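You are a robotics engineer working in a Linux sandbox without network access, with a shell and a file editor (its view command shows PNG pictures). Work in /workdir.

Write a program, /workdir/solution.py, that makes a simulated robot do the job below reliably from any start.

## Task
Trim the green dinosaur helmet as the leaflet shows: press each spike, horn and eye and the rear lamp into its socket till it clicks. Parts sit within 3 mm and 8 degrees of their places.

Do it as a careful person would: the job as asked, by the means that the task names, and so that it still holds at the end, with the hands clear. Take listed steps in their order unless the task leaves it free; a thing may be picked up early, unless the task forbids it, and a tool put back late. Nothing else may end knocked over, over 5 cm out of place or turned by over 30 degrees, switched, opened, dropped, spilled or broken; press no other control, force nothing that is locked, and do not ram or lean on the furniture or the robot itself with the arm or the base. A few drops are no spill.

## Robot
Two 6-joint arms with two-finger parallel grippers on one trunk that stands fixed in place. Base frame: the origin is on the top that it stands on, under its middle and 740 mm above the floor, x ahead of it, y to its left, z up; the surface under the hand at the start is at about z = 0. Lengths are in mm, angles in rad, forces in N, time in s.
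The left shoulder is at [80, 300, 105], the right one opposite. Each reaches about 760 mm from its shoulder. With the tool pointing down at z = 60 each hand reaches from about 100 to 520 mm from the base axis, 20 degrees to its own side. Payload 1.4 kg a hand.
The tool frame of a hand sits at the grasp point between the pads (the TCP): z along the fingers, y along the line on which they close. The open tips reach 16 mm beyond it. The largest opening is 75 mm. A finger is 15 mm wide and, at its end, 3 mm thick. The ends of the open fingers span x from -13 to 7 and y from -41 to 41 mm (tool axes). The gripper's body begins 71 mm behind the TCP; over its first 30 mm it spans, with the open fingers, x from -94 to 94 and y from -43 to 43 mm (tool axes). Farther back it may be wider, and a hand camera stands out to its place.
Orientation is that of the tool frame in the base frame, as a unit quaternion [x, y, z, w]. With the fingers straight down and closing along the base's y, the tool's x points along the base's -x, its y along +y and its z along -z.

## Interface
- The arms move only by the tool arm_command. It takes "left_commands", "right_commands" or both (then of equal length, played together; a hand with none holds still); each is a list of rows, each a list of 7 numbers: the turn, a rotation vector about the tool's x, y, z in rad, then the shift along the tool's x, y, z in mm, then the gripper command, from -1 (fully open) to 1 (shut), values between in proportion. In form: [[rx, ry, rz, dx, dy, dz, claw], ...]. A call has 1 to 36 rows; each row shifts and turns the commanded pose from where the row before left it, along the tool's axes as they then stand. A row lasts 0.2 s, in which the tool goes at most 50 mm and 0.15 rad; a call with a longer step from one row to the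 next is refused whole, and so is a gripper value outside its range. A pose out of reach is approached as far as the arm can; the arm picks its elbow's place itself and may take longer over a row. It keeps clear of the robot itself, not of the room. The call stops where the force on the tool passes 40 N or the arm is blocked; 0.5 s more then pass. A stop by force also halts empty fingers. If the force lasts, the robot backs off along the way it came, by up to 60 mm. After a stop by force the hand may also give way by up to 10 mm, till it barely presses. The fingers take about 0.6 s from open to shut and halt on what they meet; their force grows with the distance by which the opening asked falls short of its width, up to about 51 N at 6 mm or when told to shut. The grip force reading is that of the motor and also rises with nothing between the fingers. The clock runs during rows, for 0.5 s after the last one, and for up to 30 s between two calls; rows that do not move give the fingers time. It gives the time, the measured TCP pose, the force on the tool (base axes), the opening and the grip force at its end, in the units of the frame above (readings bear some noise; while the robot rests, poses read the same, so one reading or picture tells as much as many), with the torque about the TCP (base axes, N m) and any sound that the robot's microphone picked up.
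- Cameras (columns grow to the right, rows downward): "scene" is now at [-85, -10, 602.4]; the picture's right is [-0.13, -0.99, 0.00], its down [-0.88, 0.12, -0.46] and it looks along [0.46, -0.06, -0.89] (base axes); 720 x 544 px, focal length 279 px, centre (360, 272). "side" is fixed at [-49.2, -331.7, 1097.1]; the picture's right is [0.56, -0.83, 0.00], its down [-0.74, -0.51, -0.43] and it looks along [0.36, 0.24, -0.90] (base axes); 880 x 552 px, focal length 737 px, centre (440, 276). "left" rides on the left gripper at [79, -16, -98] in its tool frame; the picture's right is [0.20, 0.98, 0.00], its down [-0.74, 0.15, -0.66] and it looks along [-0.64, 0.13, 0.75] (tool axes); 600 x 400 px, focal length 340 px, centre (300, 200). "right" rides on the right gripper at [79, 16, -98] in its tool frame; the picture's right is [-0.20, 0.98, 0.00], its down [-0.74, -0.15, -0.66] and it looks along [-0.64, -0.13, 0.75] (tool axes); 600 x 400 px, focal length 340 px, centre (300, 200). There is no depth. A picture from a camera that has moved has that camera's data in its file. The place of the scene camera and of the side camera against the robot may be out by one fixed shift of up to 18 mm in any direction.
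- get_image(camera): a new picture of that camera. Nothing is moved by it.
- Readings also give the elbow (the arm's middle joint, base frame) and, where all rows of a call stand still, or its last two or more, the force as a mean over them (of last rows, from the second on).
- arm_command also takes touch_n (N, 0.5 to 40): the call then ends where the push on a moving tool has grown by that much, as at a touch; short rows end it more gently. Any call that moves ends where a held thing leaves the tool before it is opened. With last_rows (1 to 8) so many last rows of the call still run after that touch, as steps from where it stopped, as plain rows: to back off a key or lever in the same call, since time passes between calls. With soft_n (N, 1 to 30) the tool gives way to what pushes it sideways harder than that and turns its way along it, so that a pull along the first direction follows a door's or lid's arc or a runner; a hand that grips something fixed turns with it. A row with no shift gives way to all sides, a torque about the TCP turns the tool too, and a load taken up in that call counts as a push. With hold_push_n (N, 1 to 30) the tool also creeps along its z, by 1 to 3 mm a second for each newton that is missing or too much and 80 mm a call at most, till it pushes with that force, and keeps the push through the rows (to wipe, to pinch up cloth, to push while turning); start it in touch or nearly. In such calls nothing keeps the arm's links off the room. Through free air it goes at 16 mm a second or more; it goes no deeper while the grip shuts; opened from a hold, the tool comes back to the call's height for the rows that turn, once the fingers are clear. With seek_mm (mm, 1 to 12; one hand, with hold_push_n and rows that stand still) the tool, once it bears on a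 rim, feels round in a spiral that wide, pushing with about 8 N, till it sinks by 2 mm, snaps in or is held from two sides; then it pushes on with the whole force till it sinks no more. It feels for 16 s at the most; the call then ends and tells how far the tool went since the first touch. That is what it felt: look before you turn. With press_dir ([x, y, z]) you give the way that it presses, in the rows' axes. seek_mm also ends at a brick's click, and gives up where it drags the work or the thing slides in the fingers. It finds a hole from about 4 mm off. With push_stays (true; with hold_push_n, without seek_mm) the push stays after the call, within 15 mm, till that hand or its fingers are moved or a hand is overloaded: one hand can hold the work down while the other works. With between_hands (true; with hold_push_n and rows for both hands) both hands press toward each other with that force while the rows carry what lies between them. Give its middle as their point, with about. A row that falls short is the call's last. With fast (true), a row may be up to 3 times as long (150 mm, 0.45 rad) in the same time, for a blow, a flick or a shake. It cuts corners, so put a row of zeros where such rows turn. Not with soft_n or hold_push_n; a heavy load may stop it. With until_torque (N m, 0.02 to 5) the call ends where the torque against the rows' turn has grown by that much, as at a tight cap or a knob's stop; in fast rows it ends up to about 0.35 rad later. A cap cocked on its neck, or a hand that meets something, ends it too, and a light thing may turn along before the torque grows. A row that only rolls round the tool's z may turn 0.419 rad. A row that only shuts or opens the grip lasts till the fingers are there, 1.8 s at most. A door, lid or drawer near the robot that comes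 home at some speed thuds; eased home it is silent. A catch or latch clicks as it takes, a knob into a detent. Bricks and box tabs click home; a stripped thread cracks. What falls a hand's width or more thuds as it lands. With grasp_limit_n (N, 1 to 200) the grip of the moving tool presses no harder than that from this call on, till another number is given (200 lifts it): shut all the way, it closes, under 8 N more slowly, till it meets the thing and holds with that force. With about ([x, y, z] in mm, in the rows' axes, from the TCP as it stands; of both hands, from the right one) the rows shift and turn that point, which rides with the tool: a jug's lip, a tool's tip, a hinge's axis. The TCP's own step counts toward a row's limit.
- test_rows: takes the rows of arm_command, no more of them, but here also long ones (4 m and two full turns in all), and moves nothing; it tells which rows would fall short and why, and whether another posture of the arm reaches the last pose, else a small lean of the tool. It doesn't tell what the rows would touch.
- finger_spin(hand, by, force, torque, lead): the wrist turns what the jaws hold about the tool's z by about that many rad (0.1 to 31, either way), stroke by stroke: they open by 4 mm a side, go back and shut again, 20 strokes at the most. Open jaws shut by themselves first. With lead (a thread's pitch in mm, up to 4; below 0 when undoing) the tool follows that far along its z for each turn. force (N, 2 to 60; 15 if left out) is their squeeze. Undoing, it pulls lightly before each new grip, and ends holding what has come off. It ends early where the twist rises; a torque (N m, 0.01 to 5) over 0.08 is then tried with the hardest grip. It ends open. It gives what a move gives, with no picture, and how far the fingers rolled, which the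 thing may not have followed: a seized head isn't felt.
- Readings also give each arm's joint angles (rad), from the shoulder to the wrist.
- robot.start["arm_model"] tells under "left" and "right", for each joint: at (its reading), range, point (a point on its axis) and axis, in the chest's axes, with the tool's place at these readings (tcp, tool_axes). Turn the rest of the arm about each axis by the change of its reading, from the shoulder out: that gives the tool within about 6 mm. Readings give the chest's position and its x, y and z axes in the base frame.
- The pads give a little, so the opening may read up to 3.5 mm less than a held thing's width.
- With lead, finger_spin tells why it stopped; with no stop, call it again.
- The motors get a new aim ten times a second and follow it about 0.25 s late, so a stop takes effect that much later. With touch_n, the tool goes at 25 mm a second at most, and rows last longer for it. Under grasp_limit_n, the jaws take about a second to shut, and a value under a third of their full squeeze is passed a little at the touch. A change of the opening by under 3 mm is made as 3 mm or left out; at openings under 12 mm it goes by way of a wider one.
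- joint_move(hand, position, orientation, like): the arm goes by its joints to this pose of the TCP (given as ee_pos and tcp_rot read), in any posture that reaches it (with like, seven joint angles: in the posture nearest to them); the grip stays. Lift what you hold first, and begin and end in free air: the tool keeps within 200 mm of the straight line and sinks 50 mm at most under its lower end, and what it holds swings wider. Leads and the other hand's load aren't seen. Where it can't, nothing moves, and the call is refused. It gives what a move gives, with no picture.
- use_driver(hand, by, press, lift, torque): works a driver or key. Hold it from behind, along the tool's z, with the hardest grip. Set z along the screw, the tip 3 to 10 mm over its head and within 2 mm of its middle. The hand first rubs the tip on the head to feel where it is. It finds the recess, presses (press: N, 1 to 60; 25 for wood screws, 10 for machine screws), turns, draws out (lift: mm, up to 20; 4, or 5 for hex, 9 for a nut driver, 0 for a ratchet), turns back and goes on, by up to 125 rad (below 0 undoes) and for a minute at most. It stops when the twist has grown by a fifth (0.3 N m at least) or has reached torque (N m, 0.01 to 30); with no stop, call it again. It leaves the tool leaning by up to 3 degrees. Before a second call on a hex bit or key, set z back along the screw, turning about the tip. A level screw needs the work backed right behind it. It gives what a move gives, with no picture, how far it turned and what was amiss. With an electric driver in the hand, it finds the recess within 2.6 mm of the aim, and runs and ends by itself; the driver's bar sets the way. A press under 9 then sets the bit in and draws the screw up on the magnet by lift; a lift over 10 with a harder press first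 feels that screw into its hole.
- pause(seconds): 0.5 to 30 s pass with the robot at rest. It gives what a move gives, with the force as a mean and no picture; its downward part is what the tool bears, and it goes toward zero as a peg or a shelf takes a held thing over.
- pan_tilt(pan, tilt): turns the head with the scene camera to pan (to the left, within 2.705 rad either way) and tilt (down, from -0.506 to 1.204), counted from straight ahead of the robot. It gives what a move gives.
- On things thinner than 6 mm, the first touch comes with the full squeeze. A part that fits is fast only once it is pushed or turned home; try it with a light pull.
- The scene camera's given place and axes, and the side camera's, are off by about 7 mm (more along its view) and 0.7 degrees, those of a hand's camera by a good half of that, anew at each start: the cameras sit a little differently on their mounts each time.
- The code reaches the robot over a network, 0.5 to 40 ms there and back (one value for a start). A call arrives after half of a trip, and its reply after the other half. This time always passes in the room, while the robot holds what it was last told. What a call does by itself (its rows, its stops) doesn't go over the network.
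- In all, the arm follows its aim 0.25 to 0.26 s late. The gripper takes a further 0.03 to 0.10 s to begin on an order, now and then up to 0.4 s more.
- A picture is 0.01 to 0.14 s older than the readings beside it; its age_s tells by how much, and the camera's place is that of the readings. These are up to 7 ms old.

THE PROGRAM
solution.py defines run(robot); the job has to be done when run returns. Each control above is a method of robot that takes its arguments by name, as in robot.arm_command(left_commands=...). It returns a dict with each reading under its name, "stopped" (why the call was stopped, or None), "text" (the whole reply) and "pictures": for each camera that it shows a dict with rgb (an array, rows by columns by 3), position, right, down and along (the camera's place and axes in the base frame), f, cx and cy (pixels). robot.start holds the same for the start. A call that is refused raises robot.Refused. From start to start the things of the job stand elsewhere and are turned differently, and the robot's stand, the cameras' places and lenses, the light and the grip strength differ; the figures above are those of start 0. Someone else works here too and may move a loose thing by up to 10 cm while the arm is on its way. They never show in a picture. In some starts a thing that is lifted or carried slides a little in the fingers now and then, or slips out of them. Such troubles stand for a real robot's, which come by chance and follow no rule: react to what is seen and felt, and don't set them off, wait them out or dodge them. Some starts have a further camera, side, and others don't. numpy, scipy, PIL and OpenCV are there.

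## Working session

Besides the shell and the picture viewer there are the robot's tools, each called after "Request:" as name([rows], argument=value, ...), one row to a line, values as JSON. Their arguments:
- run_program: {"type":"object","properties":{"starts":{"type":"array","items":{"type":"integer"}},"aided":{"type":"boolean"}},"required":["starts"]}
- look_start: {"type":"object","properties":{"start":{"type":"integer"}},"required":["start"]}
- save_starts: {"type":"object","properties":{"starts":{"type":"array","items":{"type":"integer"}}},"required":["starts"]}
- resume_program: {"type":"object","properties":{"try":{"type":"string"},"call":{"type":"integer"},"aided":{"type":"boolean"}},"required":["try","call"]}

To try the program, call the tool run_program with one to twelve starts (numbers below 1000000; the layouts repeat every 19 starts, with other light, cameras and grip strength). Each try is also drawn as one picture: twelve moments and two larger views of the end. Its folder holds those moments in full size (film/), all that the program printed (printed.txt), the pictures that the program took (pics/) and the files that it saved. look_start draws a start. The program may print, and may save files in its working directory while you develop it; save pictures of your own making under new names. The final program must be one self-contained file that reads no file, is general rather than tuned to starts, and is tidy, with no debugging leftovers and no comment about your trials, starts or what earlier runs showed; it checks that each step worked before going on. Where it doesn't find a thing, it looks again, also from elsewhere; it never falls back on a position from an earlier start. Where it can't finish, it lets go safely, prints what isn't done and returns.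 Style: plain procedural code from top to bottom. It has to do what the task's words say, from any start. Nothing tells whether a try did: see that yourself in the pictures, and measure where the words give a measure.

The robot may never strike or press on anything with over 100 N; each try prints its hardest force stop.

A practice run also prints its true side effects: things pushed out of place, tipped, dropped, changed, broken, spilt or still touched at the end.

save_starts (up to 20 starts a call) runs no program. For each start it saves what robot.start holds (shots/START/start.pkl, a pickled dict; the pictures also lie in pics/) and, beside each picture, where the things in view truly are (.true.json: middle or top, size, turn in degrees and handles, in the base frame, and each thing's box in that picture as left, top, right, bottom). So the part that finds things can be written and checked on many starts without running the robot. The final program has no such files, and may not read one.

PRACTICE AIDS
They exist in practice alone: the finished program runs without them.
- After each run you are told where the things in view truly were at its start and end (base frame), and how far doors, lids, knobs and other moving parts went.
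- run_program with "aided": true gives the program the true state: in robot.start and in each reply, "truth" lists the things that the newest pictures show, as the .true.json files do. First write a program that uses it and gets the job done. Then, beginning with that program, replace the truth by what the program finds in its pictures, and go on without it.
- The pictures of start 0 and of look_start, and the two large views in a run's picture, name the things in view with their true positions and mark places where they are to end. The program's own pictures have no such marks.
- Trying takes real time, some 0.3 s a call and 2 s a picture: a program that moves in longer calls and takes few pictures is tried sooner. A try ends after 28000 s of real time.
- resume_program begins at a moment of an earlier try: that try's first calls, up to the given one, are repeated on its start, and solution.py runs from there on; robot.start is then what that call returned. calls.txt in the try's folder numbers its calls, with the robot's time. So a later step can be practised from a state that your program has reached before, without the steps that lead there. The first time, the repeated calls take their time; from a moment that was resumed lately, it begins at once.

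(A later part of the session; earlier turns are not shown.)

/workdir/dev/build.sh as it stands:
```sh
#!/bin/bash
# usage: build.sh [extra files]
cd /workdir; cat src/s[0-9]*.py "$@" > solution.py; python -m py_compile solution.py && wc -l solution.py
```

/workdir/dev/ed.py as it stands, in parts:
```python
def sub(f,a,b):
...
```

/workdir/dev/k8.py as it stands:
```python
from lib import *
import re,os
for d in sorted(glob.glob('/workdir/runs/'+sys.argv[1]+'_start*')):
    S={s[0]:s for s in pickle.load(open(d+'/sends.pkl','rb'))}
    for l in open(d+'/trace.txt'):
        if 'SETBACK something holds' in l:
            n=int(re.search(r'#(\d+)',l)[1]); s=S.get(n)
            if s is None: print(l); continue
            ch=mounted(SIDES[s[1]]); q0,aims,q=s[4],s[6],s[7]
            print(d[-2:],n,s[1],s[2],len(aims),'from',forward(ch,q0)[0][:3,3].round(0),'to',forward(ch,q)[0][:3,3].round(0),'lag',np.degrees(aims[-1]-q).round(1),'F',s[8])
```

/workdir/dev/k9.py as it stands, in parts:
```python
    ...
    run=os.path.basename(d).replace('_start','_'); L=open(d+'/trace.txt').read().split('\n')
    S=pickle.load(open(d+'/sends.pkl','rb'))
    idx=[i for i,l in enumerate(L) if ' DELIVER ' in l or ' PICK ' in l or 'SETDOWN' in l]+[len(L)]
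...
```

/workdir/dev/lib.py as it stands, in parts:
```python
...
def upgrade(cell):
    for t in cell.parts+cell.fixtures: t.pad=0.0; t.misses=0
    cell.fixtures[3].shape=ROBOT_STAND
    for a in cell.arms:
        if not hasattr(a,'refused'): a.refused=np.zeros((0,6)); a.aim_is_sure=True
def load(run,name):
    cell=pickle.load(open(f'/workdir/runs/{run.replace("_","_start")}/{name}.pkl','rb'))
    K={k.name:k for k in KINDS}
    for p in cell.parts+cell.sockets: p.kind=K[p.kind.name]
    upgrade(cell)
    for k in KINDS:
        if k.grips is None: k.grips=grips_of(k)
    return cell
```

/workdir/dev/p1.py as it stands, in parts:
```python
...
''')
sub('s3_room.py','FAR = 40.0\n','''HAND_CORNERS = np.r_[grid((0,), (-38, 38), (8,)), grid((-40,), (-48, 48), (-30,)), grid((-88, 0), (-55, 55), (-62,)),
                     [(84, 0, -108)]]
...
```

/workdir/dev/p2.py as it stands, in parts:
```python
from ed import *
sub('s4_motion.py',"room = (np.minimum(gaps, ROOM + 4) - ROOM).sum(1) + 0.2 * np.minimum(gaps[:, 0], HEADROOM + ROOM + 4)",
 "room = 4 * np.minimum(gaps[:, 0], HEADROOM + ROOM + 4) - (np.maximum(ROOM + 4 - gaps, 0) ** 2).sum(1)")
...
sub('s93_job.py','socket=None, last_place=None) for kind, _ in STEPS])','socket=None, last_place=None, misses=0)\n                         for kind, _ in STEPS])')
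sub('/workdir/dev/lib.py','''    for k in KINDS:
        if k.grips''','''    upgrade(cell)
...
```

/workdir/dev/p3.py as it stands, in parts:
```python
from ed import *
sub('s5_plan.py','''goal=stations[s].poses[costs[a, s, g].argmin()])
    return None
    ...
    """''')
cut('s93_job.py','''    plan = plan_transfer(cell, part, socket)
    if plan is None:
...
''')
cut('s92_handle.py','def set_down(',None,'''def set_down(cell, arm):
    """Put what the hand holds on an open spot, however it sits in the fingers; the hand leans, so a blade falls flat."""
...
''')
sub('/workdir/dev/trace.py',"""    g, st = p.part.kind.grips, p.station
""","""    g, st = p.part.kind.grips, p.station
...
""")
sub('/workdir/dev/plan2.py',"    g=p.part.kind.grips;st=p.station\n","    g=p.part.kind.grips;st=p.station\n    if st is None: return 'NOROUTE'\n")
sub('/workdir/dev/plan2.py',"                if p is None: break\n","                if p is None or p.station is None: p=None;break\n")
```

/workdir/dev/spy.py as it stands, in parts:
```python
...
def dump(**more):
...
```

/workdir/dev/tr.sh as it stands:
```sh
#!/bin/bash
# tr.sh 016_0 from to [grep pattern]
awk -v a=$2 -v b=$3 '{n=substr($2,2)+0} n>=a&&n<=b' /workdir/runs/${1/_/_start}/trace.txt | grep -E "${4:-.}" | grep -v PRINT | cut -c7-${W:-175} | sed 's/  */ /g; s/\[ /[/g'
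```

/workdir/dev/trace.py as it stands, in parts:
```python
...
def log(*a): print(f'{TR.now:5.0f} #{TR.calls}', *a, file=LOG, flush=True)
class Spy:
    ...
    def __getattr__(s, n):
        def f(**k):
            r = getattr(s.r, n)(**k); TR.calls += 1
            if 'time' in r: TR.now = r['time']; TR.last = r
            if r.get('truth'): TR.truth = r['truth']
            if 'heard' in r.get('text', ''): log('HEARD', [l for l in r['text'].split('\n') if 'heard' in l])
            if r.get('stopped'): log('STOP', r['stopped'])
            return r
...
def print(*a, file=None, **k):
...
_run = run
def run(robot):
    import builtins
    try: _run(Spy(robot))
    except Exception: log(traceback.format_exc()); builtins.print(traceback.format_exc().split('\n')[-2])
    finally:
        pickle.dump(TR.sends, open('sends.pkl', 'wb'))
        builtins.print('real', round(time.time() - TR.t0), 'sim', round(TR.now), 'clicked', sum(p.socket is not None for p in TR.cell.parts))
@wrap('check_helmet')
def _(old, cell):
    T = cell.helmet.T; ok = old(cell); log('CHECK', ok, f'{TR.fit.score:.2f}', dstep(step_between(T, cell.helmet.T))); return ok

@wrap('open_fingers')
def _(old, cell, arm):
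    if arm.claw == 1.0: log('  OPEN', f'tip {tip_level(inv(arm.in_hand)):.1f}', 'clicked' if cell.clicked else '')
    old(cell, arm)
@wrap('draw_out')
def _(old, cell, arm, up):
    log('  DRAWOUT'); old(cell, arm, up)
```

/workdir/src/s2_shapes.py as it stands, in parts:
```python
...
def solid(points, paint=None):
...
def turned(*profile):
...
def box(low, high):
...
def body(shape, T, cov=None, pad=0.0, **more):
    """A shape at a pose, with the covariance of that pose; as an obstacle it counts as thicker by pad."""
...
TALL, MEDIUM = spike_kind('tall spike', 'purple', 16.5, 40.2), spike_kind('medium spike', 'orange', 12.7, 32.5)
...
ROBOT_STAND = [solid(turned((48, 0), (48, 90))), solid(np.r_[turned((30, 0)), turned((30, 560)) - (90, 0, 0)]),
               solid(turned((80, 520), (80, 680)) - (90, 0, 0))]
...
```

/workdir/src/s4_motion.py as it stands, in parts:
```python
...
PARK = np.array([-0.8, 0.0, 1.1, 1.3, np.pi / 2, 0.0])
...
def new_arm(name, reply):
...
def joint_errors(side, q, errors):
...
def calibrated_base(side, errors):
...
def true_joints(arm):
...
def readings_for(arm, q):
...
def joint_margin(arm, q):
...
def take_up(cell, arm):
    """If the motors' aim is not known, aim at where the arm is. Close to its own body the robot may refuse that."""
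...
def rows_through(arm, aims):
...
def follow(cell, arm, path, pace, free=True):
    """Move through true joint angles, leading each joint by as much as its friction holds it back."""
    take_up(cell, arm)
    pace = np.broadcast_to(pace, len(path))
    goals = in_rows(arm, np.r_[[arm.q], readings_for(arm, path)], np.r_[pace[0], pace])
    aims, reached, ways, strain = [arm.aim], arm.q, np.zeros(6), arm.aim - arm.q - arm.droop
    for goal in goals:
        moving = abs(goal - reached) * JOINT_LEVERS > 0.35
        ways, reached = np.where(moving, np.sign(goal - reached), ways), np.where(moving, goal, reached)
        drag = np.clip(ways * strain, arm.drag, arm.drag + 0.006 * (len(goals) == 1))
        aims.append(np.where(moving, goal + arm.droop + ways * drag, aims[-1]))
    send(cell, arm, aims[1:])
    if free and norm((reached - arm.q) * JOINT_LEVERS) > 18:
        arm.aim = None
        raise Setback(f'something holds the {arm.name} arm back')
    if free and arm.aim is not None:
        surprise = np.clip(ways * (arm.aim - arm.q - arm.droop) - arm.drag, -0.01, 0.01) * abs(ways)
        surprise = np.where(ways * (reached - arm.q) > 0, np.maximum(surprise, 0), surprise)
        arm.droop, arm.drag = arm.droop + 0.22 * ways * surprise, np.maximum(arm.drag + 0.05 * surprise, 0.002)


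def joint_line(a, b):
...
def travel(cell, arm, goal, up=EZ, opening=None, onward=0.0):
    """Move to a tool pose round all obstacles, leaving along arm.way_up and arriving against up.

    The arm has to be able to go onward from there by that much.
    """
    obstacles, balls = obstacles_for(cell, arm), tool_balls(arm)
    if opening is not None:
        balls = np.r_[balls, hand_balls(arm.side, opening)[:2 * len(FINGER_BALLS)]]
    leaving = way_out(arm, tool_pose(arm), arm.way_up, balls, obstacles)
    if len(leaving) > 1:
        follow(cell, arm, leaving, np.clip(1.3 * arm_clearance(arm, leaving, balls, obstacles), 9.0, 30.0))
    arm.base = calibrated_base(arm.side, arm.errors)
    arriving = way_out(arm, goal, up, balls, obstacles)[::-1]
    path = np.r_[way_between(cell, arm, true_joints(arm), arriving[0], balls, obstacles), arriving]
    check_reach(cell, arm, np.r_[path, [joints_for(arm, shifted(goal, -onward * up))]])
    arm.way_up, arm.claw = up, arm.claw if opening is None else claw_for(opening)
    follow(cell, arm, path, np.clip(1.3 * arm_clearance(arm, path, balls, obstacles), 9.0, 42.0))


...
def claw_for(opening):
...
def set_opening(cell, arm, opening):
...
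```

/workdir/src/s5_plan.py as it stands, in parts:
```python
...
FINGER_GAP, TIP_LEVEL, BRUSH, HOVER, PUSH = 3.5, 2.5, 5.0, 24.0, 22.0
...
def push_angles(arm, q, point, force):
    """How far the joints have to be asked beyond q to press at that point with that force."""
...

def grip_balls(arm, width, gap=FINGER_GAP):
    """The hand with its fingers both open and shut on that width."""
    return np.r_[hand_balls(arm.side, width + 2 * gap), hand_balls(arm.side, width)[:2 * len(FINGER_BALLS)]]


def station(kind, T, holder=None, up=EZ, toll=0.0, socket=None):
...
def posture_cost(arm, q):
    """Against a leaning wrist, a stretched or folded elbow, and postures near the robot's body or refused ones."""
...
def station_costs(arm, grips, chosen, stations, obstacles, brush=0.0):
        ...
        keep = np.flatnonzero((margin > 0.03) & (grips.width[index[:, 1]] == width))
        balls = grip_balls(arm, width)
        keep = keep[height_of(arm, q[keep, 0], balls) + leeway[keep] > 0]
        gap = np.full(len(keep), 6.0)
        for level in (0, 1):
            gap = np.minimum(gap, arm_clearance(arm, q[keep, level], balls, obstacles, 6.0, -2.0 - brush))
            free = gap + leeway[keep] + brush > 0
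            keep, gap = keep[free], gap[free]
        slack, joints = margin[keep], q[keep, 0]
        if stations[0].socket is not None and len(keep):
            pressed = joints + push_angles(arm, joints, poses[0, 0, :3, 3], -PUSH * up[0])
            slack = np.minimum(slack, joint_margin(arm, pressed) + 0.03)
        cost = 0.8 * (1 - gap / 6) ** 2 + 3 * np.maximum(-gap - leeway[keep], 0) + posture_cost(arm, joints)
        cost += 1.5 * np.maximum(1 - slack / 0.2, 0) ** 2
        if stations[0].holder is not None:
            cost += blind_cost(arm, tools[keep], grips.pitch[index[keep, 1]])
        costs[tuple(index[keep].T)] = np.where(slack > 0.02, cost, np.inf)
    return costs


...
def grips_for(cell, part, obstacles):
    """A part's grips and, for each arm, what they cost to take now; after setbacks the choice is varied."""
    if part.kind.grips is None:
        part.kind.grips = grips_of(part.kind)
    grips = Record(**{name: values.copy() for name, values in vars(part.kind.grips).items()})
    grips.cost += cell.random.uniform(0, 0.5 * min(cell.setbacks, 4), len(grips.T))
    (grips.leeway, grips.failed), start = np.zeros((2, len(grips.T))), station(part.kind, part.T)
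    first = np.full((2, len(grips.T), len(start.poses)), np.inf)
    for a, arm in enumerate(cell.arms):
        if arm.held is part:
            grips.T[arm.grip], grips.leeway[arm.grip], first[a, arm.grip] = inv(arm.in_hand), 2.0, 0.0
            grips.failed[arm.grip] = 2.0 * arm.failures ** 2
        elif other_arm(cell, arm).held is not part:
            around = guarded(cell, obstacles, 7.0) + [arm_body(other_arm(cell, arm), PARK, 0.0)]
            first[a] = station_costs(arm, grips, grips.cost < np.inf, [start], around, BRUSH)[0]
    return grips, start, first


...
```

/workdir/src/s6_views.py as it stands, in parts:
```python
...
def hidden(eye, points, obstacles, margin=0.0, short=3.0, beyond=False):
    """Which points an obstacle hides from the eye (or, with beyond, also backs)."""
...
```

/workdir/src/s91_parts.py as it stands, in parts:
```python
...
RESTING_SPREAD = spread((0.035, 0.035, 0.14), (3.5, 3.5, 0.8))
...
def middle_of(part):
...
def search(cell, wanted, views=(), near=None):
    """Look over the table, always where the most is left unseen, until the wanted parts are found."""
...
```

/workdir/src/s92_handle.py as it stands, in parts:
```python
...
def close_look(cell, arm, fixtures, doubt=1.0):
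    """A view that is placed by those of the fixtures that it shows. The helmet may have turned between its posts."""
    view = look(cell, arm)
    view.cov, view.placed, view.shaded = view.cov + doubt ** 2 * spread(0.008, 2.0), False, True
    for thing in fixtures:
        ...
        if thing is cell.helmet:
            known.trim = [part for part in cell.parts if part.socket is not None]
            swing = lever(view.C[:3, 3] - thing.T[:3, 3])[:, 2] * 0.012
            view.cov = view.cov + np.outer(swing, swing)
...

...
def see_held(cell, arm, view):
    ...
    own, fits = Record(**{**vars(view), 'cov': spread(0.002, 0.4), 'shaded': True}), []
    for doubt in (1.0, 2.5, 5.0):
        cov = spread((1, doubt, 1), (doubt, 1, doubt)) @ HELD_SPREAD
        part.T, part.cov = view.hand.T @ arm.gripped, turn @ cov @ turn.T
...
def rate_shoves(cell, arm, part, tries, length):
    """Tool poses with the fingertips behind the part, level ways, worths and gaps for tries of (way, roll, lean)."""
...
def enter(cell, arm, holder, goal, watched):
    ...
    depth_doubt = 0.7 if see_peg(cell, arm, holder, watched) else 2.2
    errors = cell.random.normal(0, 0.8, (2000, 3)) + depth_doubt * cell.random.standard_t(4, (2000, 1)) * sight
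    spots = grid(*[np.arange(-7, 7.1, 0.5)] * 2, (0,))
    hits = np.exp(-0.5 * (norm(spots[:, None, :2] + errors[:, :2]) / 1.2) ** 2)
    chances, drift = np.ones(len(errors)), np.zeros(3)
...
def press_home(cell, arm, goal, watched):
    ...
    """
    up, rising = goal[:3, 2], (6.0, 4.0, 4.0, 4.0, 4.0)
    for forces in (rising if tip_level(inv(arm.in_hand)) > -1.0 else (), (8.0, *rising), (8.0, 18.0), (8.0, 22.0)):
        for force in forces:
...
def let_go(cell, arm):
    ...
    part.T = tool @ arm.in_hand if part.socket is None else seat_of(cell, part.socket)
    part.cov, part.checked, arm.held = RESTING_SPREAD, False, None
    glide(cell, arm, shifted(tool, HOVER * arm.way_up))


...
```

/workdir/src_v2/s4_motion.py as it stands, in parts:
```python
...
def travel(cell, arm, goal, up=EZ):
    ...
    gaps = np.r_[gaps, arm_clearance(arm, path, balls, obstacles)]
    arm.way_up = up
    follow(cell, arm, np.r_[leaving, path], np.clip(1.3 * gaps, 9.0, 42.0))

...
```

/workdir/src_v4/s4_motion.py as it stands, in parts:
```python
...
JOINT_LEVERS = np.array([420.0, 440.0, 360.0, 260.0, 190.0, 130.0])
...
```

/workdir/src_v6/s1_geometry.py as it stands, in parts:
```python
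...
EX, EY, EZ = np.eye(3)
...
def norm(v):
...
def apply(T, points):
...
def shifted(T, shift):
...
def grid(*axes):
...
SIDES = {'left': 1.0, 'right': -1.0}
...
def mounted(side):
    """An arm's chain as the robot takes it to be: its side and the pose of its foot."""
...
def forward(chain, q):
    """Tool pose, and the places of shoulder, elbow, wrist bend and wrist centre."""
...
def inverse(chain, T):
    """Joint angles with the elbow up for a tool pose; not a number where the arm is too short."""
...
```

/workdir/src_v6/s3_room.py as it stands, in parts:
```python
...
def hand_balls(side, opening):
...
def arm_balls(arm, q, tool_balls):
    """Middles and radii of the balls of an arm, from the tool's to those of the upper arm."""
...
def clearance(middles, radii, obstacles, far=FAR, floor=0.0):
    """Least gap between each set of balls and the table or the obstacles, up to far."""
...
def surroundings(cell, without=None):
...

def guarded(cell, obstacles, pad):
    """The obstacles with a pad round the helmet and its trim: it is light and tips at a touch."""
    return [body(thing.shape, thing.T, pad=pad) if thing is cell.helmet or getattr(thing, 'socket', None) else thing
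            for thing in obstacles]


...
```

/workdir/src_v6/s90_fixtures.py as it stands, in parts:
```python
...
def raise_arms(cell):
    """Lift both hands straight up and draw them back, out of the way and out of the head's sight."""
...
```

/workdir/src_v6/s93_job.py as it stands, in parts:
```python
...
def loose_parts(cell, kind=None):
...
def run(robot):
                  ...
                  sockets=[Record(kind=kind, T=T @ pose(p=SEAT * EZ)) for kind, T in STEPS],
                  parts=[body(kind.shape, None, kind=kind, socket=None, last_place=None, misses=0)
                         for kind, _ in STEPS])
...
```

```bash
cd /workdir/dev; export OMP_NUM_THREADS=1; python - <<'E'
from ed import *
sub('s4_motion.py',"* JOINT_LEVERS) > 18:","* JOINT_LEVERS) > 26:")
sub('s5_plan.py','''def grip_balls(''','''def give(arm, q, home):
    """How far the motors' aim leads the tool in pressing a part home; past 130 mm or so the robot stops as blocked."""
    pressed = q + push_angles(arm, q, home[:3, 3], -PUSH * home[:3, 2])
    return norm((forward(arm, pressed)[0] - forward(arm, q)[0])[..., :3, 3])


def grip_balls(''')
sub('s5_plan.py',"""        slack, joints = margin[keep], q[keep, 0]
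        if stations[0].socket is not None and len(keep):
            pressed = joints + push_angles(arm, joints, poses[0, 0, :3, 3], -PUSH * up[0])
            slack = np.minimum(slack, joint_margin(arm, pressed) + 0.03)
        cost = 0.8 * (1 - gap / 6) ** 2 + 3 * np.maximum(-gap - leeway[keep], 0) + posture_cost(arm, joints)
""","""        slack, joints = margin[keep], q[keep, 0]
        cost = 0.8 * (1 - gap / 6) ** 2 + 3 * np.maximum(-gap - leeway[keep], 0) + posture_cost(arm, joints)
        if stations[0].socket is not None and len(keep):
            pressed = joints + push_angles(arm, joints, poses[0, 0, :3, 3], -PUSH * up[0])
            slack = np.minimum(slack, joint_margin(arm, pressed) + 0.03)
            cost += np.maximum(give(arm, joints, poses[0, 0]) / 30 - 4, 0) ** 2
""")
sub('s5_plan.py',"""    (grips.leeway, grips.failed), start = np.zeros((2, len(grips.T))), station(part.kind, part.T)
""","""    grips.leeway, grips.failed, start = np.zeros(len(grips.T)), np.zeros((2, len(grips.T))), station(part.kind, part.T)
""")
sub('s5_plan.py',"""    for a, arm in enumerate(cell.arms):
        if arm.held is part:
""","""    for a, arm in enumerate(cell.arms):
        for grip in [grip for name, grip in part.given_up if name == arm.name]:
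            grips.failed[a] += 1.5 * (grips.width == grips.width[grip]) * (abs(grips.pitch - grips.pitch[grip]) < 0.15)
        if arm.held is part:
""")
sub('s5_plan.py',"grips.failed[arm.grip] = 2.0 * arm.failures ** 2","grips.failed[a, arm.grip] += 2.0 * arm.failures ** 2")
sub('s93_job.py',"last_place=None, misses=0)","last_place=None, misses=0, given_up=[])")
sub('s92_handle.py',"""    part.cov, part.checked, arm.held = RESTING_SPREAD, False, None
""","""    part.cov, part.checked, arm.held = RESTING_SPREAD, False, None
    part.given_up.append((arm.name, arm.grip))
""")
sub('s92_handle.py',"""    for doubt in (1.0, 2.5, 5.0):
""","""    in_view = hidden(view.C[:3, 3], apply(view.hand.T @ arm.in_hand, part.kind.probes), trim(cell)).mean() < 0.2
    for doubt in (1.0, 2.5, 5.0) if in_view else (1.0,):
""")
sub('s92_handle.py',"known.trim = [part for part in cell.parts if part.socket is not None]","known.trim = trim(cell)")
sub('s3_room.py',"def guarded(","""def trim(cell):
    return [part for part in cell.parts if part.socket is not None]


def guarded(""")
sub('s92_handle.py',"cell.random.standard_t(4, (2000, 1)) * sight","cell.random.standard_t(2.5, (2000, 1)) * sight")
sub('s92_handle.py',"""    spots = grid(*[np.arange(-7, 7.1, 0.5)] * 2, (0,))
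""","""    errors = errors[norm(errors) < 16]
    spots = -errors * (1, 1, 0)
""")
sub('s92_handle.py',"""    up, rising = goal[:3, 2], (6.0, 4.0, 4.0, 4.0, 4.0)
""","""    up, rising = goal[:3, 2], (6.0, 4.0, 4.0, 4.0, 4.0) if give(arm, true_joints(arm), goal) < 135 else (17.0,)
""")
sub('/workdir/dev/lib.py',"t.pad=0.0; t.misses=0","t.pad=0.0; t.misses=0; t.given_up=[]")
E
cat > k11.py <<'E'
from lib import *
import os
c=max(int(os.path.basename(f)[1:-4]) for f in glob.glob('/workdir/runs/028_start60/c*.pkl'))
cell=load('028_60',f'c{c}'); L,R=cell.arms
print(np.degrees(R.q).round(),cell.helmet.T[:3,3],L.base[:3,3],R.base[:3,3])
def seg(P,A,B):
    t=np.clip(((P-A)*(B-A)).sum(-1)/((B-A)**2).sum(-1),0,1)[...,None]; return norm(P-A-t*(B-A))
l=forward(mounted(-1.),R.q)[1]
for q in L.refused:
    qr=readings_for(L,q); ch=mounted(1.); T=forward(ch,qr)[0]; mid,rad=arm_balls(ch,qr[None],hand_balls(1.,3.))
    g=[clearance(mid,rad,[body([ROBOT_STAND[i] for i in ii],np.eye(4))],199,-900)[0] for ii in ((0,1,2),(3,5),(4,6))]
    print(T[:3,3].round(),'true',forward(L,q)[0][:3,3].round(),T[:3,2].round(1),T[:3,0].round(1),'trunk/plate/cyl',np.round(g),'upper',(seg(mid,l[0],l[1])-rad).min().round())
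E
python k11.py
```

```text
[ -7. -25.  97.  83.  59.  91.] [ 306.64 -169.51    0.68] [ 55.03 299.62 101.69] [  68.33 -300.26  103.52]
[ 147. -226.   27.] true [ 139. -217.   18.] [-0.3 -0.5 -0.8] [ 0.4  0.7 -0.6] trunk/plate/cyl [91. 21. 14.] upper 58.0
[ 146. -227.   28.] true [ 138. -218.   19.] [-0.2 -0.5 -0.9] [ 0.4  0.8 -0.5] trunk/plate/cyl [83. 18.  4.] upper 49.0
[ 148. -254.   99.] true [ 140. -247.   89.] [-0.1 -0.6 -0.8] [-0.2  0.8 -0.6] trunk/plate/cyl [88. 48. 26.] upper 71.0
[ 148. -255.   99.] true [ 140. -248.   90.] [ 0.  -0.5 -0.9] [-0.5  0.7 -0.4] trunk/plate/cyl [75. 48. 28.] upper 74.0
[ 144. -256.   91.] true [ 137. -249.   83.] [ 0.2 -0.4 -0.9] [-0.8  0.4 -0.4] trunk/plate/cyl [66. 41. 16.] upper 64.0
[ 143. -256.  107.] true [ 136. -249.   98.] [ 0.3 -0.5 -0.8] [-0.8  0.4 -0.5] trunk/plate/cyl [65. 53. 18.] upper 65.0
[ 152. -262.   68.] true [ 145. -254.   60.] [-0.  -0.5 -0.9] [-0.4  0.8 -0.5] trunk/plate/cyl [79. 40. 23.] upper 69.0
[ 145. -254.  115.] true [ 138. -246.  105.] [ 0.1 -0.7 -0.8] [-0.4  0.7 -0.6] trunk/plate/cyl [80. 59. 28.] upper 72.0
[ 148. -256.   80.] true [ 141. -248.   71.] [ 0.  -0.5 -0.9] [-0.3  0.8 -0.5] trunk/plate/cyl [71. 39. 20.] upper 67.0
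[ 138. -257.   83.] true [ 132. -250.   74.] [ 0.4 -0.5 -0.8] [-0.9 -0.  -0.4] trunk/plate/cyl [63. 35.  7.] upper 58.0
[ 150. -254.   99.] true [ 142. -246.   89.] [-0.1 -0.7 -0.8] [-0.2  0.7 -0.6] trunk/plate/cyl [92. 49. 28.] upper 73.0
[ 144. -248.  112.] true [ 136. -241.  103.] [ 0.2 -0.5 -0.9] [-0.6  0.6 -0.5] trunk/plate/cyl [71. 55. 26.] upper 75.0
[ 144. -250.  110.] true [ 136. -242.  100.] [ 0.  -0.6 -0.8] [-0.3  0.7 -0.6] trunk/plate/cyl [86. 54. 30.] upper 72.0
[ 146. -256.   75.] true [ 139. -249.   67.] [ 0.2 -0.4 -0.9] [-0.7  0.6 -0.4] trunk/plate/cyl [66. 36. 14.] upper 61.0
[ 145. -255.  111.] true [ 137. -247.  101.] [ 0.2 -0.6 -0.8] [-0.6  0.6 -0.6] trunk/plate/cyl [76. 56. 23.] upper 71.0
[ 146. -254.  115.] true [ 138. -246.  105.] [ 0.1 -0.6 -0.8] [-0.6  0.6 -0.6] trunk/plate/cyl [87. 59. 30.] upper 72.0
[ 144. -244.   92.] true [ 136. -236.   81.] [ 0.1 -0.6 -0.8] [-0.3  0.7 -0.6] trunk/plate/cyl [82. 41. 28.] upper 75.0
[ 145. -254.   91.] true [ 138. -246.   80.] [ 0.1 -0.7 -0.7] [-0.5  0.6 -0.6] trunk/plate/cyl [81. 42. 28.] upper 73.0
[ 148. -254.   75.] true [ 140. -246.   65.] [-0.1 -0.7 -0.8] [-0.2  0.7 -0.6] trunk/plate/cyl [91. 37. 26.] upper 70.0
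[ 143. -245.   76.] true [ 135. -237.   66.] [-0.  -0.6 -0.8] [-0.2  0.8 -0.6] trunk/plate/cyl [82. 33. 23.] upper 68.0
[ 147. -256.   63.] true [ 139. -249.   55.] [ 0.  -0.5 -0.9] [-0.5  0.8 -0.4] trunk/plate/cyl [71. 34. 14.] upper 65.0
[ 144. -257.   71.] true [ 137. -250.   63.] [ 0.2 -0.4 -0.9] [-0.8  0.4 -0.4] trunk/plate/cyl [64. 34.  9.] upper 56.0
[ 142. -243.   74.] true [ 135. -236.   66.] [-0.1 -0.5 -0.9] [-0.3  0.8 -0.4] trunk/plate/cyl [84. 31. 28.] upper 71.0
[ 149. -254.   75.] true [ 142. -246.   65.] [-0.1 -0.6 -0.8] [-0.2  0.8 -0.6] trunk/plate/cyl [88. 39. 23.] upper 69.0
```

```bash
cd /workdir/dev; export OMP_NUM_THREADS=1; cat > k12.py <<'E'
from lib import *
import os
cell=load('028_60','c270'); L,R=cell.arms
for a in cell.arms: a.refused=a.refused[:0]; a.base=calibrated_base(a.side,a.errors)
part=loose_parts(cell,MEDIUM)[0]
real=[solid(points + (60, 300 * side, 0)) for side in (1, -1) for points in (box((-42, -104, 0), (42, 104, 16)), turned((40, 0), (48, 135)))]
cell.fixtures[3].shape=ROBOT_STAND[:3]+real
og=own_gap; ab=arm_body
def own_gap(arm,q): return og(arm,q)+25
def arm_body(arm,q,m): return body([solid(box((0,0,-50),(1,1,-49)))],np.eye(4))
def posture_cost(arm,q): return np.zeros(len(q))
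out=[]
r=cell.random
for a,arm in enumerate(cell.arms):
    tries=r.normal(0,(9,9,0.5,0.5),(40000,4)); tools,ways,w,g=rate_shoves(cell,arm,part,tries,45.)
    k=np.flatnonzero(g>0); print(arm.name,'shoves',len(k),np.histogram(np.degrees(np.arctan2(ways[k,1],ways[k,0])),np.arange(-180,181,30))[0])
    for i in r.permutation(k)[:70]:
        T=shifted(tools[i],np.r_[np.linspace(90,0,5)[:,None]*EZ,np.array([18,36,55])[:,None]*ways[i]])
        q=readings_for(arm,inverse(arm,T))
        if not np.isnan(q).any(): out.append((a,'shove',ways[i],q))
grips,start,first=grips_for(cell,part,surroundings(cell,part))
for a,arm in enumerate(cell.arms):
    idx=np.argwhere(first[a]<6); print(arm.name,'grips',len(idx))
    for g,t in idx[np.argsort([first[a][g,t]+grips.cost[g] for g,t in idx])[:25]]:
        T=shifted(start.poses[t]@grips.T[g],np.linspace(90,0,8)[:,None]*EZ); q=readings_for(arm,inverse(arm,T))
        if not np.isnan(q).any(): out.append((a,'grip',np.r_[grips.width[g],np.degrees(grips.pitch[g]),first[a][g,t]+grips.cost[g]],q))
print(len(out),middle_of(part)); pickle.dump(out,open('/tmp/cand.pkl','wb'))
open('exp9.py','w').write('CAND = '+repr([(a,np.round(q,3).tolist()) for a,_,_,q in out])+'''
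def run(robot):
    import pickle
    cell = Record(robot=robot, arms=[new_arm(name, robot.start) for name in SIDES], fixtures=[], clicked=False, setbacks=0, random=np.random.default_rng(0))
    for a in cell.arms: a.errors = 0 * a.errors; a.claw = 0.6
    raise_arms(cell)
    out = []
    for label, parkq in (('A', PARK), ('C', np.array([-1.5, 0.3, 1.1, 1.0, np.pi / 2, 0])), ('B', np.array([-2.3, 0.1, 0.9, 1.3, np.pi / 2, 0]))):
        right = cell.arms[1]
        follow(cell, right, joint_line(true_joints(right), parkq), 35.0)
        for i, (a, q) in enumerate(CAND):
            if a == 1 and label != 'A': continue
            arm, q = cell.arms[a], np.array(q)
            up = np.r_[q[0, 0], -0.2, 1.3, 1.0, q[0, 4:]]
            path = np.r_[np.linspace(arm.aim, up, 13), np.linspace(up, q[0], 13)[1:-1], q]
            take_up(cell, arm)
            try: text = robot.test_rows(**{arm.name + '_commands': rows_through(arm, path).tolist()})['text']
            except robot.Refused as e: text = 'REFUSED ' + str(e)
            out.append((label, i, text))
    pickle.dump(out, open('reach.pkl', 'wb'))
''')
E
python k12.py; cd ..; dev/build.sh dev/exp9.py
```

```text
left shoves 13 [0 0 5 3 0 0 0 0 0 5 0 0]
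right shoves 1 [0 0 0 1 0 0 0 0 0 0 0 0]
left grips 1
right grips 0
14 [ 137.99 -224.91    5.83]
2308 solution.py
```

Request:
run_program(starts=[1])

```text
start 1: the program ran to its end; ended at 17 s after 47 calls; force stops 0; side effects: none; picture: runs/029_start1/film.png
truly, at the start (base frame, mm): small spike middle [190.0, 186.0, 6.0], turned 51.0 degrees; tall spike middle [408.0, 80.0, 33.0], turned -90.0 degrees; tall spike middle [333.0, -460.0, 33.0], turned -90.0 degrees; medium spike middle [397.0, 315.0, 6.0], turned 51.0 degrees; small spike middle [384.0, -267.0, 6.0], turned -121.0 degrees; dinosaur horn middle [456.0, 112.0, 25.0], turned -53.0 degrees; dinosaur horn middle [391.0, -546.0, 9.0], turned -179.0 degrees; dinosaur eye middle [542.0, -12.0, 16.0], turned 165.0 degrees; dinosaur eye middle [263.0, -559.0, 16.0], turned -43.0 degrees; rear lamp middle [115.0, -43.0, 15.0], turned -65.0 degrees; dinosaur helmet middle [370.0, -120.0, 78.0], turned -90.0 degrees; leaflet middle [630.0, -371.0, 133.0], turned -92.0 degrees
truly, at the end (base frame, mm): small spike middle [190.0, 186.0, 6.0], turned 51.0 degrees; medium spike middle [131.0, -372.0, 6.0], turned 68.0 degrees; tall spike middle [408.0, 80.0, 33.0], turned -90.0 degrees; tall spike middle [333.0, -460.0, 33.0], turned -90.0 degrees; medium spike middle [397.0, 315.0, 6.0], turned 51.0 degrees; small spike middle [384.0, -267.0, 6.0], turned -121.0 degrees; dinosaur horn middle [456.0, 112.0, 25.0], turned -53.0 degrees; dinosaur horn middle [391.0, -546.0, 9.0], turned -179.0 degrees; dinosaur eye middle [542.0, -12.0, 16.0], turned 165.0 degrees; dinosaur eye middle [263.0, -559.0, 16.0], turned -43.0 degrees; rear lamp middle [115.0, -43.0, 15.0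], turned -65.0 degrees
```

```bash
cd /workdir/dev; export OMP_NUM_THREADS=1; cat > k13.py <<'E'
from lib import *
import re
C=pickle.load(open('/tmp/cand.pkl','rb')); D=pickle.load(open(f'/workdir/runs/{sys.argv[1]}_start1/reach.pkl','rb'))
for i,(a,kind,info,q) in enumerate(C):
    T=forward(mounted(1.-2*a),q[4])[0]; res=''
    for label,j,text in D:
        if j==i:
            m=re.search(r'short: row (\d+)',text); res+=f" {label}:"+(f"{int(m[1])-24}{'o' if 'other arm' in text else 'b'}" if m else 'ok' if 'every' in text else text[:30])
    print('LR'[a],kind,info.round(1),T[:3,3].round(),T[:3,2].round(1),T[:3,0].round(1),res)
E
python k13.py 029
```

```text
L shove [-0.1  1.   0. ] [ 139. -257.   27.] [ 0.5 -0.4 -0.8] [-0.9 -0.1 -0.4]  A:4o C:ok B:ok
L shove [ 0.1 -1.   0. ] [ 141. -198.   26.] [ 0.1 -0.7 -0.7] [-0.6  0.6 -0.6]  A:ok C:ok B:ok
L shove [-0. -1.  0.] [ 139. -200.   27.] [ 0.3 -0.5 -0.8] [-0.8  0.3 -0.5]  A:ok C:ok B:ok
L shove [-0. -1.  0.] [ 133. -197.   25.] [ 0.6 -0.6 -0.6] [-0.8 -0.5 -0.3]  A:7b C:7b B:7b
L shove [ 0. -1.  0.] [ 139. -199.   27.] [ 0.2 -0.6 -0.8] [-0.5  0.6 -0.6]  A:ok C:ok B:ok
L shove [-0.1  1.   0. ] [ 148. -256.   27.] [-0.1 -0.6 -0.8] [-0.1  0.8 -0.6]  A:ok C:ok B:ok
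L shove [-0.2  1.   0. ] [ 149. -255.   27.] [-0.  -0.6 -0.8] [-0.4  0.7 -0.5]  A:ok C:ok B:ok
L shove [-0.1  1.   0. ] [ 138. -257.   27.] [ 0.4 -0.5 -0.8] [-0.8  0.  -0.5]  A:4o C:ok B:ok
L shove [-0. -1.  0.] [ 139. -196.   26.] [ 0.3 -0.6 -0.7] [-0.5  0.5 -0.7]  A:6b C:6b B:6b
L shove [-0.1 -1.   0. ] [ 138. -198.   27.] [ 0.4 -0.5 -0.7] [-0.9 -0.4 -0.3]  A:ok C:ok B:ok
L shove [-0.1 -1.   0. ] [ 143. -198.   27.] [ 0.2 -0.6 -0.8] [-0.6  0.6 -0.6]  A:ok C:ok B:ok
L shove [ 0. -1.  0.] [ 134. -198.   26.] [ 0.5 -0.6 -0.7] [-0.9 -0.5 -0.2]  A:7b C:7b B:7b
R shove [ 0. -1.  0.] [ 133. -173.    7.] [ 0.  -0.6 -0.8] [ 0.3 -0.8  0.6]  A:0b
L grip [ 29.5 -60.    8.5] [ 146. -226.   66.] [-0.2 -0.5 -0.9] [ 0.4  0.8 -0.5]  A:ok C:ok B:ok
```

```bash
cd /workdir/dev; export OMP_NUM_THREADS=1; python - <<'E'
from ed import *
sub('s4_motion.py',"""    arm.base = calibrated_base(arm.side, arm.errors)
    arriving =""","""    if opening is not None and claw_for(opening) != arm.claw:
        set_opening(cell, arm, opening)
    arm.base = calibrated_base(arm.side, arm.errors)
    arriving =""")
sub('s4_motion.py',"""    arm.way_up, arm.claw = up, arm.claw if opening is None else claw_for(opening)
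""","""    arm.way_up = up
""")
sub('/workdir/dev/trace.py',"            if r.get('stopped'): log","            if 'short: row' in r.get('text', ''): log('SHORT', r['text'][r['text'].rfind('(row'):][:80])\n            if r.get('stopped'): log")
E
cat plan2.py | head -40; W=150 ./tr.sh 026_33 0 2000 "something holds R" ; W=150 ./tr.sh 026_35 0 2000 "something holds R"; python k8.py 026 | grep -E "^3[35] .*right"
```

```text
from lib import *
import copy
BASE=load('016_0','survey');BASE.sights=None
for a in BASE.arms: a.sights=[];a.held=None;a.q=readings_for(a,PARK)
def desc(p):
    if p is None: return 'NONE'
    g=p.part.kind.grips;st=p.station
    if st is None: return 'NOROUTE'
    return f"{p.arm.name[0]}{g.width[p.grip]:.0f}p{np.degrees(g.pitch[p.grip]):.0f}>{'S' if st.socket else 'H' if st.holder else 'T'}"
def make(s,seed):
    r=np.random.default_rng(1000*s+seed);T=truth_of(s);cell=copy.copy(BASE);cell.random=r;cell.setbacks=0
    cell.arms=[copy.copy(a) for a in BASE.arms];fx=[copy.copy(f) for f in BASE.fixtures];cell.fixtures=fx
    cell.helmet,cell.jig,cell.leaflet,cell.trays=fx[0],fx[1],fx[2],fx[4:6]
    h=[t for t in T if t['name']=='dinosaur helmet'][0];l=[t for t in T if t['name']=='leaflet'][0]
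    H=pose(rot(EZ,np.radians(h['yaw']+90)),h['centre'][:2]+[0]);cell.helmet.T=cell.jig.T=H
    cell.leaflet.T=pose(rot(EZ,np.radians(l['yaw']+90)),l['centre'][:2]+[0])
    for t,side in zip(cell.trays,(1,-1)): t.T=H@pose(p=(0,270*side,0))
    cell.sockets=[Record(kind=k,T=T_@pose(p=SEAT*EZ)) for k,T_ in STEPS];cell.parts=[]
    for t in T:
        if t['name'] not in KIND or any(norm(middle_of(p)-t['centre'])<16 and p.kind is KIND[t['name']] for p in cell.parts): continue
        k=KIND[t['name']];c=np.array(t['centre']);rests=k.rests+[np.eye(3)]
        R=min(rests,key=lambda R:abs(np.degrees(np.arccos(np.clip(R[2,2],-1,1)))-t['tilt'])+abs(resting(k,R,np.zeros(3))[2]@(0,0,(k.height-PEG)/2,1)+floor_under(cell,c)-c[2]))
        part=body(k.shape,None,kind=k,socket=None,last_place=None,checked=True,misses=0)
        if k is TALL and c[2]>30: part.T=pose(rot(EZ,np.radians(t['yaw']+90)),(c[0],c[1],18.0))
        else:
          for _ in range(30):
            c2=c+(r.uniform(-70,70,3)*(1,1,0) if seed>=100 and r.random()<.3 else 0)
            part.T=resting(k,rot(EZ,r.uniform(0,7))@R,np.array([c2[0],c2[1],floor_under(cell,c2)]))
            if clearance(apply(part.T,k.probes)+0.5*EZ,0.0,surroundings(cell,part),floor=-9)>0: break
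        cell.parts.append(part)
    return cell
def simulate(cell,s,verbose,paths=False):
    bad=0;line=[]
    for kind in KINDS:
        while open_sockets(cell,kind) and loose_parts(cell,kind):
            t0=time.time();part,socket=next_pair(cell,kind);out=[f'{kind.name[:3]}({part.T[0,3]:.0f},{part.T[1,3]:.0f})t{np.degrees(np.arccos(np.clip(part.T[2,2],-1,1))):.0f}']
            for _ in range(6):
                p=plan_move(cell,part,socket) if 'plan_move' in globals() else plan_transfer(cell,part,socket);out.append(('*' if p and p.part is not part else '')+desc(p))
                if p is None or p.station is None: p=None;break
                if paths: out[-1]+=try_paths(cell,p)
33 499 right travel 3 from [ 430. -556.   42.] to [ 441. -563.   80.] lag [-0.   0.7 -1.   3.9 -0.   0.2] F [-2.4, 1.6, -1.3]
33 696 right travel 4 from [ 492. -358.   46.] to [ 559. -363.   88.] lag [-0.   0.9 -0.6 11.5 -0.1 -0.4] F [-4.5, 0.4, -2.5]
35 675 right travel 33 from [ 320. -473.  333.] to [231. 153.  71.] lag [-0.5  1.7 -0.9 -0.2  0.9 -0.6] F [0.5, 0.4, -0.4]
```

```bash
cd /workdir/dev; W=150 ./tr.sh 026_33 675 700 "PICK|DELIVER|SETB|inspect|held" | cut -c1-120; grep -h "leaflet" ../runs/026_start3[35]/*.txt | grep -o "leaflet middle[^;]*" | head; ls ../runs/026_start33 | grep -v pkl; export OMP_NUM_THREADS=1; cat > k14.py <<'E'
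from lib import *
import os,re
# least modelled gap to the leaflet along all sent moves
for run in sys.argv[1:]:
    d=f'/workdir/runs/{run.replace("_","_start")}'; cell=load(run,'survey'); S=pickle.load(open(d+'/sends.pkl','rb')); out=[]
    for s in S:
        arm=cell.arms[s[1]=='right']; arm.base=calibrated_base(arm.side,arm.errors)
        Q=np.r_[s[6] if s[2]=='travel' else np.zeros((0,6)),[s[7]]]; Q=Q+joint_errors(arm.side,Q,arm.errors)
        mid,rad=arm_balls(arm,Q,hand_balls(arm.side,40.))
        g=clearance(mid[:,:,None],rad[:,None],[cell.leaflet],40,-900); k=np.unravel_index(g.argmin(),g.shape)
        if g.min()<8: out.append((s[0],s[1][0],s[2][:6],int(g.min()),int(k[1])-len(rad)))
    print(run,cell.leaflet.T[:3,3].round(),np.degrees(np.arctan2(cell.leaflet.T[1,0],cell.leaflet.T[0,0])).round(),out)
E
python k14.py 026_33 026_35
```

```text
#682 inspect horn [478.2 -366.2 9.6] tilt 90 moved [0.8 -1.8 0.1]
#682 PICK horn right w19 p85 c0.4 ->S 4.8 [337.8 -73.6 122.5]
#695 held 0.73/49 w17.4 change [0.0 0.1 -0.4][-0.0 0.1 -0.7] vs plan [0.0 -0.4 -0.4][-1.9 0.1 -0.1] ov180
#695 DELIVER horn right w19 p85 c0.4 ->S 4.3 [337.8 -73.6 122.5]
#696 SETBACK something holds the right arm back
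#696 DELIVER horn right w19 p85 c0.4 ->T 5.9 [206.5 -560.0 9.4]
#700 held 0.81/48 w17.4 change [-0.1 -0.2 -0.0][0.1 0.1 -0.1] vs plan [-0.0 -0.6 -0.4][-1.8 0.2 -0.2] ov181
calls.txt
film
film.png
ov
pics
printed.txt
solution.py
trace.txt
026_33 [ 613. -484.   -0.] -14.0 [(492, 'r', 'glide', 5, -60), (493, 'r', 'glide', 4, -60), (494, 'r', 'glide', 5, -60), (495, 'r', 'glide', 2, -60), (496, 'r', 'pick', 2, -60), (687, 'r', 'glide', 3, -30), (689, 'r', 'glide', -2, -30), (690, 'r', 'glide', -1, -30), (691, 'r', 'glide', -3, -30), (692, 'r', 'glide', -2, -30), (693, 'r', 'pick', -2, -30), (694, 'r', 'glide', 5, -30), (696, 'r', 'travel', -9, -30), (699, 'r', 'travel', -8, -30)]
026_35 [ 626. -451.   -0.] -3.0 [(454, 'r', 'glide', 4, -30), (456, 'r', 'glide', 2, -30), (457, 'r', 'glide', 0, -30), (458, 'r', 'glide', -2, -30), (459, 'r', 'glide', -1, -30), (460, 'r', 'pick', -2, -30), (461, 'r', 'glide', 7, -30)]
```

```bash
cd /workdir/dev; export OMP_NUM_THREADS=1; python - <<'E'
from ed import *
sub('/workdir/dev/plan2.py',"checked=True,misses=0)","checked=True,misses=0,given_up=[])")
sub('s3_room.py','''    """The obstacles with a pad round the helmet and its trim: it is light and tips at a touch."""
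    return [body(thing.shape, thing.T, pad=pad) if thing is cell.helmet or getattr(thing, 'socket', None) else thing
            for thing in obstacles]
''','''    """The obstacles with a pad round the leaflet, the helmet and its trim: they are light and give at a touch."""
    light = [cell.helmet, cell.leaflet] + trim(cell)
    return [body(thing.shape, thing.T, pad=pad) if any(thing is each for each in light) else thing
            for thing in obstacles]
''')
E
(timeout 280 python plan2.py "[0]" 14 11 -v > /tmp/p1.txt 2>&1 &) ; timeout 280 python plan2.py "[0]" 16 17 -v > /tmp/p2.txt 2>&1; sleep 5; cat /tmp/p1.txt /tmp/p2.txt | cut -c1-900; grep -n "cell.leaflet =\|cell.helmet =\|cell.helmet, " ../src/s90_fixtures.py | head
```

```text
14/0 r12p20>S | r12p35>S | r27p-45>H r12p10>S | l27p240>T l27p-45>H r12p45>S | l27p-45>H r12p55>S | r27p280>T r27p55>H l12p10>S | l19p0>S | r19p85>S | r27p-30>S | r27p85>S | l22p-40>T l22p80>S
16/0 r12p20>S | r12p20>S | r27p270>T r27p-45>H r12p10>S | l27p270>T l27p-45>H r12p45>S | l27p-45>H l12p0>S | r27p90>T r27p55>H r12p55>S | r19p0>S | r19p70>S | r27p230>T r27p65>S | l27p140>T r27p-40>S | l22p45>T l22p80>S
17/0 med(236,-296)t119 NOROUTE
90:        cell.helmet, cell.leaflet, cell.trays, cell.jig = helmet, leaflet, trays, body(JIG, helmet.T)
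185:            goal = viewpoint(cell, arm, target, direction, distance, 60 if stop < 2 else 35, cell.helmet, roll)[0]
```

```bash
cd /workdir; pkill -f plan2.py; dev/build.sh dev/trace.py; python -c "
import ast;ast.parse(open('solution.py').read())"; cat > /tmp/undef.py <<'E'
import ast,builtins,sys
src=open(sys.argv[1]).read(); t=ast.parse(src)
defined=set(dir(builtins))
for n in ast.walk(t):
    if isinstance(n,(ast.FunctionDef,ast.ClassDef)): defined.add(n.name)
    elif isinstance(n,ast.Name) and isinstance(n.ctx,ast.Store): defined.add(n.id)
    elif isinstance(n,ast.arg): defined.add(n.arg)
    elif isinstance(n,ast.alias): defined.add((n.asname or n.name).split('.')[0])
    elif isinstance(n,ast.ExceptHandler) and n.name: defined.add(n.name)
used={n.id for n in ast.walk(t) if isinstance(n,ast.Name) and isinstance(n.ctx,ast.Load)}
print('undefined',used-defined)
top=set()
for n in t.body:
    if isinstance(n,(ast.FunctionDef,ast.ClassDef)): top.add(n.name)
    else: top|={x.id for x in ast.walk(n) if isinstance(x,ast.Name) and isinstance(x.ctx,ast.Store)}|{(x.asname or x.name) for x in ast.walk(n) if isinstance(x,ast.alias)}
print('unused',top-used)
for f in t.body:
    if isinstance(f,ast.FunctionDef):
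        loc={x.id for x in ast.walk(f) if isinstance(x,ast.Name) and isinstance(x.ctx,ast.Store)}|{x.arg for x in ast.walk(f) if isinstance(x,ast.arg)}|{x.name for x in ast.walk(f) if isinstance(x,(ast.FunctionDef,ast.ExceptHandler)) and x is not f}
        u={x.id for x in ast.walk(f) if isinstance(x,ast.Name) and isinstance(x.ctx,ast.Load)}
        if u-loc-top-set(dir(builtins)): print(f.name,'UNDEF',u-loc-top-set(dir(builtins)))
        if loc-u-{'_'}: print(f.name,'unused local',loc-u-{'_'})
        if loc&top: print(f.name,'shadows',loc&top)
print('long',[i+1 for i,l in enumerate(src.split('\n')) if len(l)>120])
E
cp /tmp/undef.py dev/undef.py; cat src/s[0-9]*.py > /tmp/final.py; python dev/undef.py /tmp/final.py
```

```text
2434 solution.py
undefined set()
unused {'run'}
apply shadows {'points'}
frame shadows {'y', 'z', 'x'}
mounted shadows {'side'}
forward shadows {'side'}
inverse shadows {'y', 'side', 'z', 'x'}
solid shadows {'points'}
mark shadows {'points'}
flat shadows {'outline'}
stack shadows {'z', 'outline'}
turned shadows {'z'}
pinch shadows {'tilt'}
part_kind shadows {'points'}
spike_kind shadows {'side'}
horn_kind shadows {'tilt'}
eye_kind shadows {'tilt'}
helmet_shape shadows {'side'}
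finger_section shadows {'z'}
finger_balls shadows {'z', 'x'}
hand_shape shadows {'side', 'z'}
hand_balls shadows {'side'}
arm_balls shadows {'tool_balls'}
clearance shadows {'y', 'z', 'x'}
own_gap shadows {'points'}
arm_clearance shadows {'tool_balls'}
gaps_apart shadows {'tool_balls'}
grouped shadows {'tool_balls'}
gravity_torques shadows {'side'}
joint_errors shadows {'side'}
calibrated_base shadows {'side'}
tool_balls shadows {'points'}
take_up unused local {None}
check_reach unused local {None}
pad_cost shadows {'z', 'x'}
grips_of shadows {'points'}
room_at shadows {'z'}
camera_mount unused local {'down'}
camera_mount shadows {'side'}
camera_pose shadows {'side'}
hidden shadows {'points', 'enter'}
hidden_share shadows {'points'}
covered shadows {'points'}
footprint shadows {'points'}
project shadows {'points'}
on_level shadows {'z'}
outline shadows {'points'}
pixel_slopes shadows {'points'}
coarse_fit shadows {'points'}
nearest_edges shadows {'points'}
fine_fit shadows {'points'}
calibrate shadows {'anchor'}
search_table shadows {'points'}
scene_view shadows {'tilt'}
find_fixtures unused local {None}
find_fixtures shadows {'tilt'}
find_holes shadows {'points'}
study_cell unused local {None}
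study_cell shadows {'y', 'side', 'z', 'x'}
search unused local {None}
rate_shoves shadows {'points'}
watch_pose shadows {'points'}
seat unused local {None}
seat shadows {'station'}
deliver shadows {'station'}
long [738, 1179, 1200, 1508, 1602, 1640, 1671, 1773, 2158, 2200]
```

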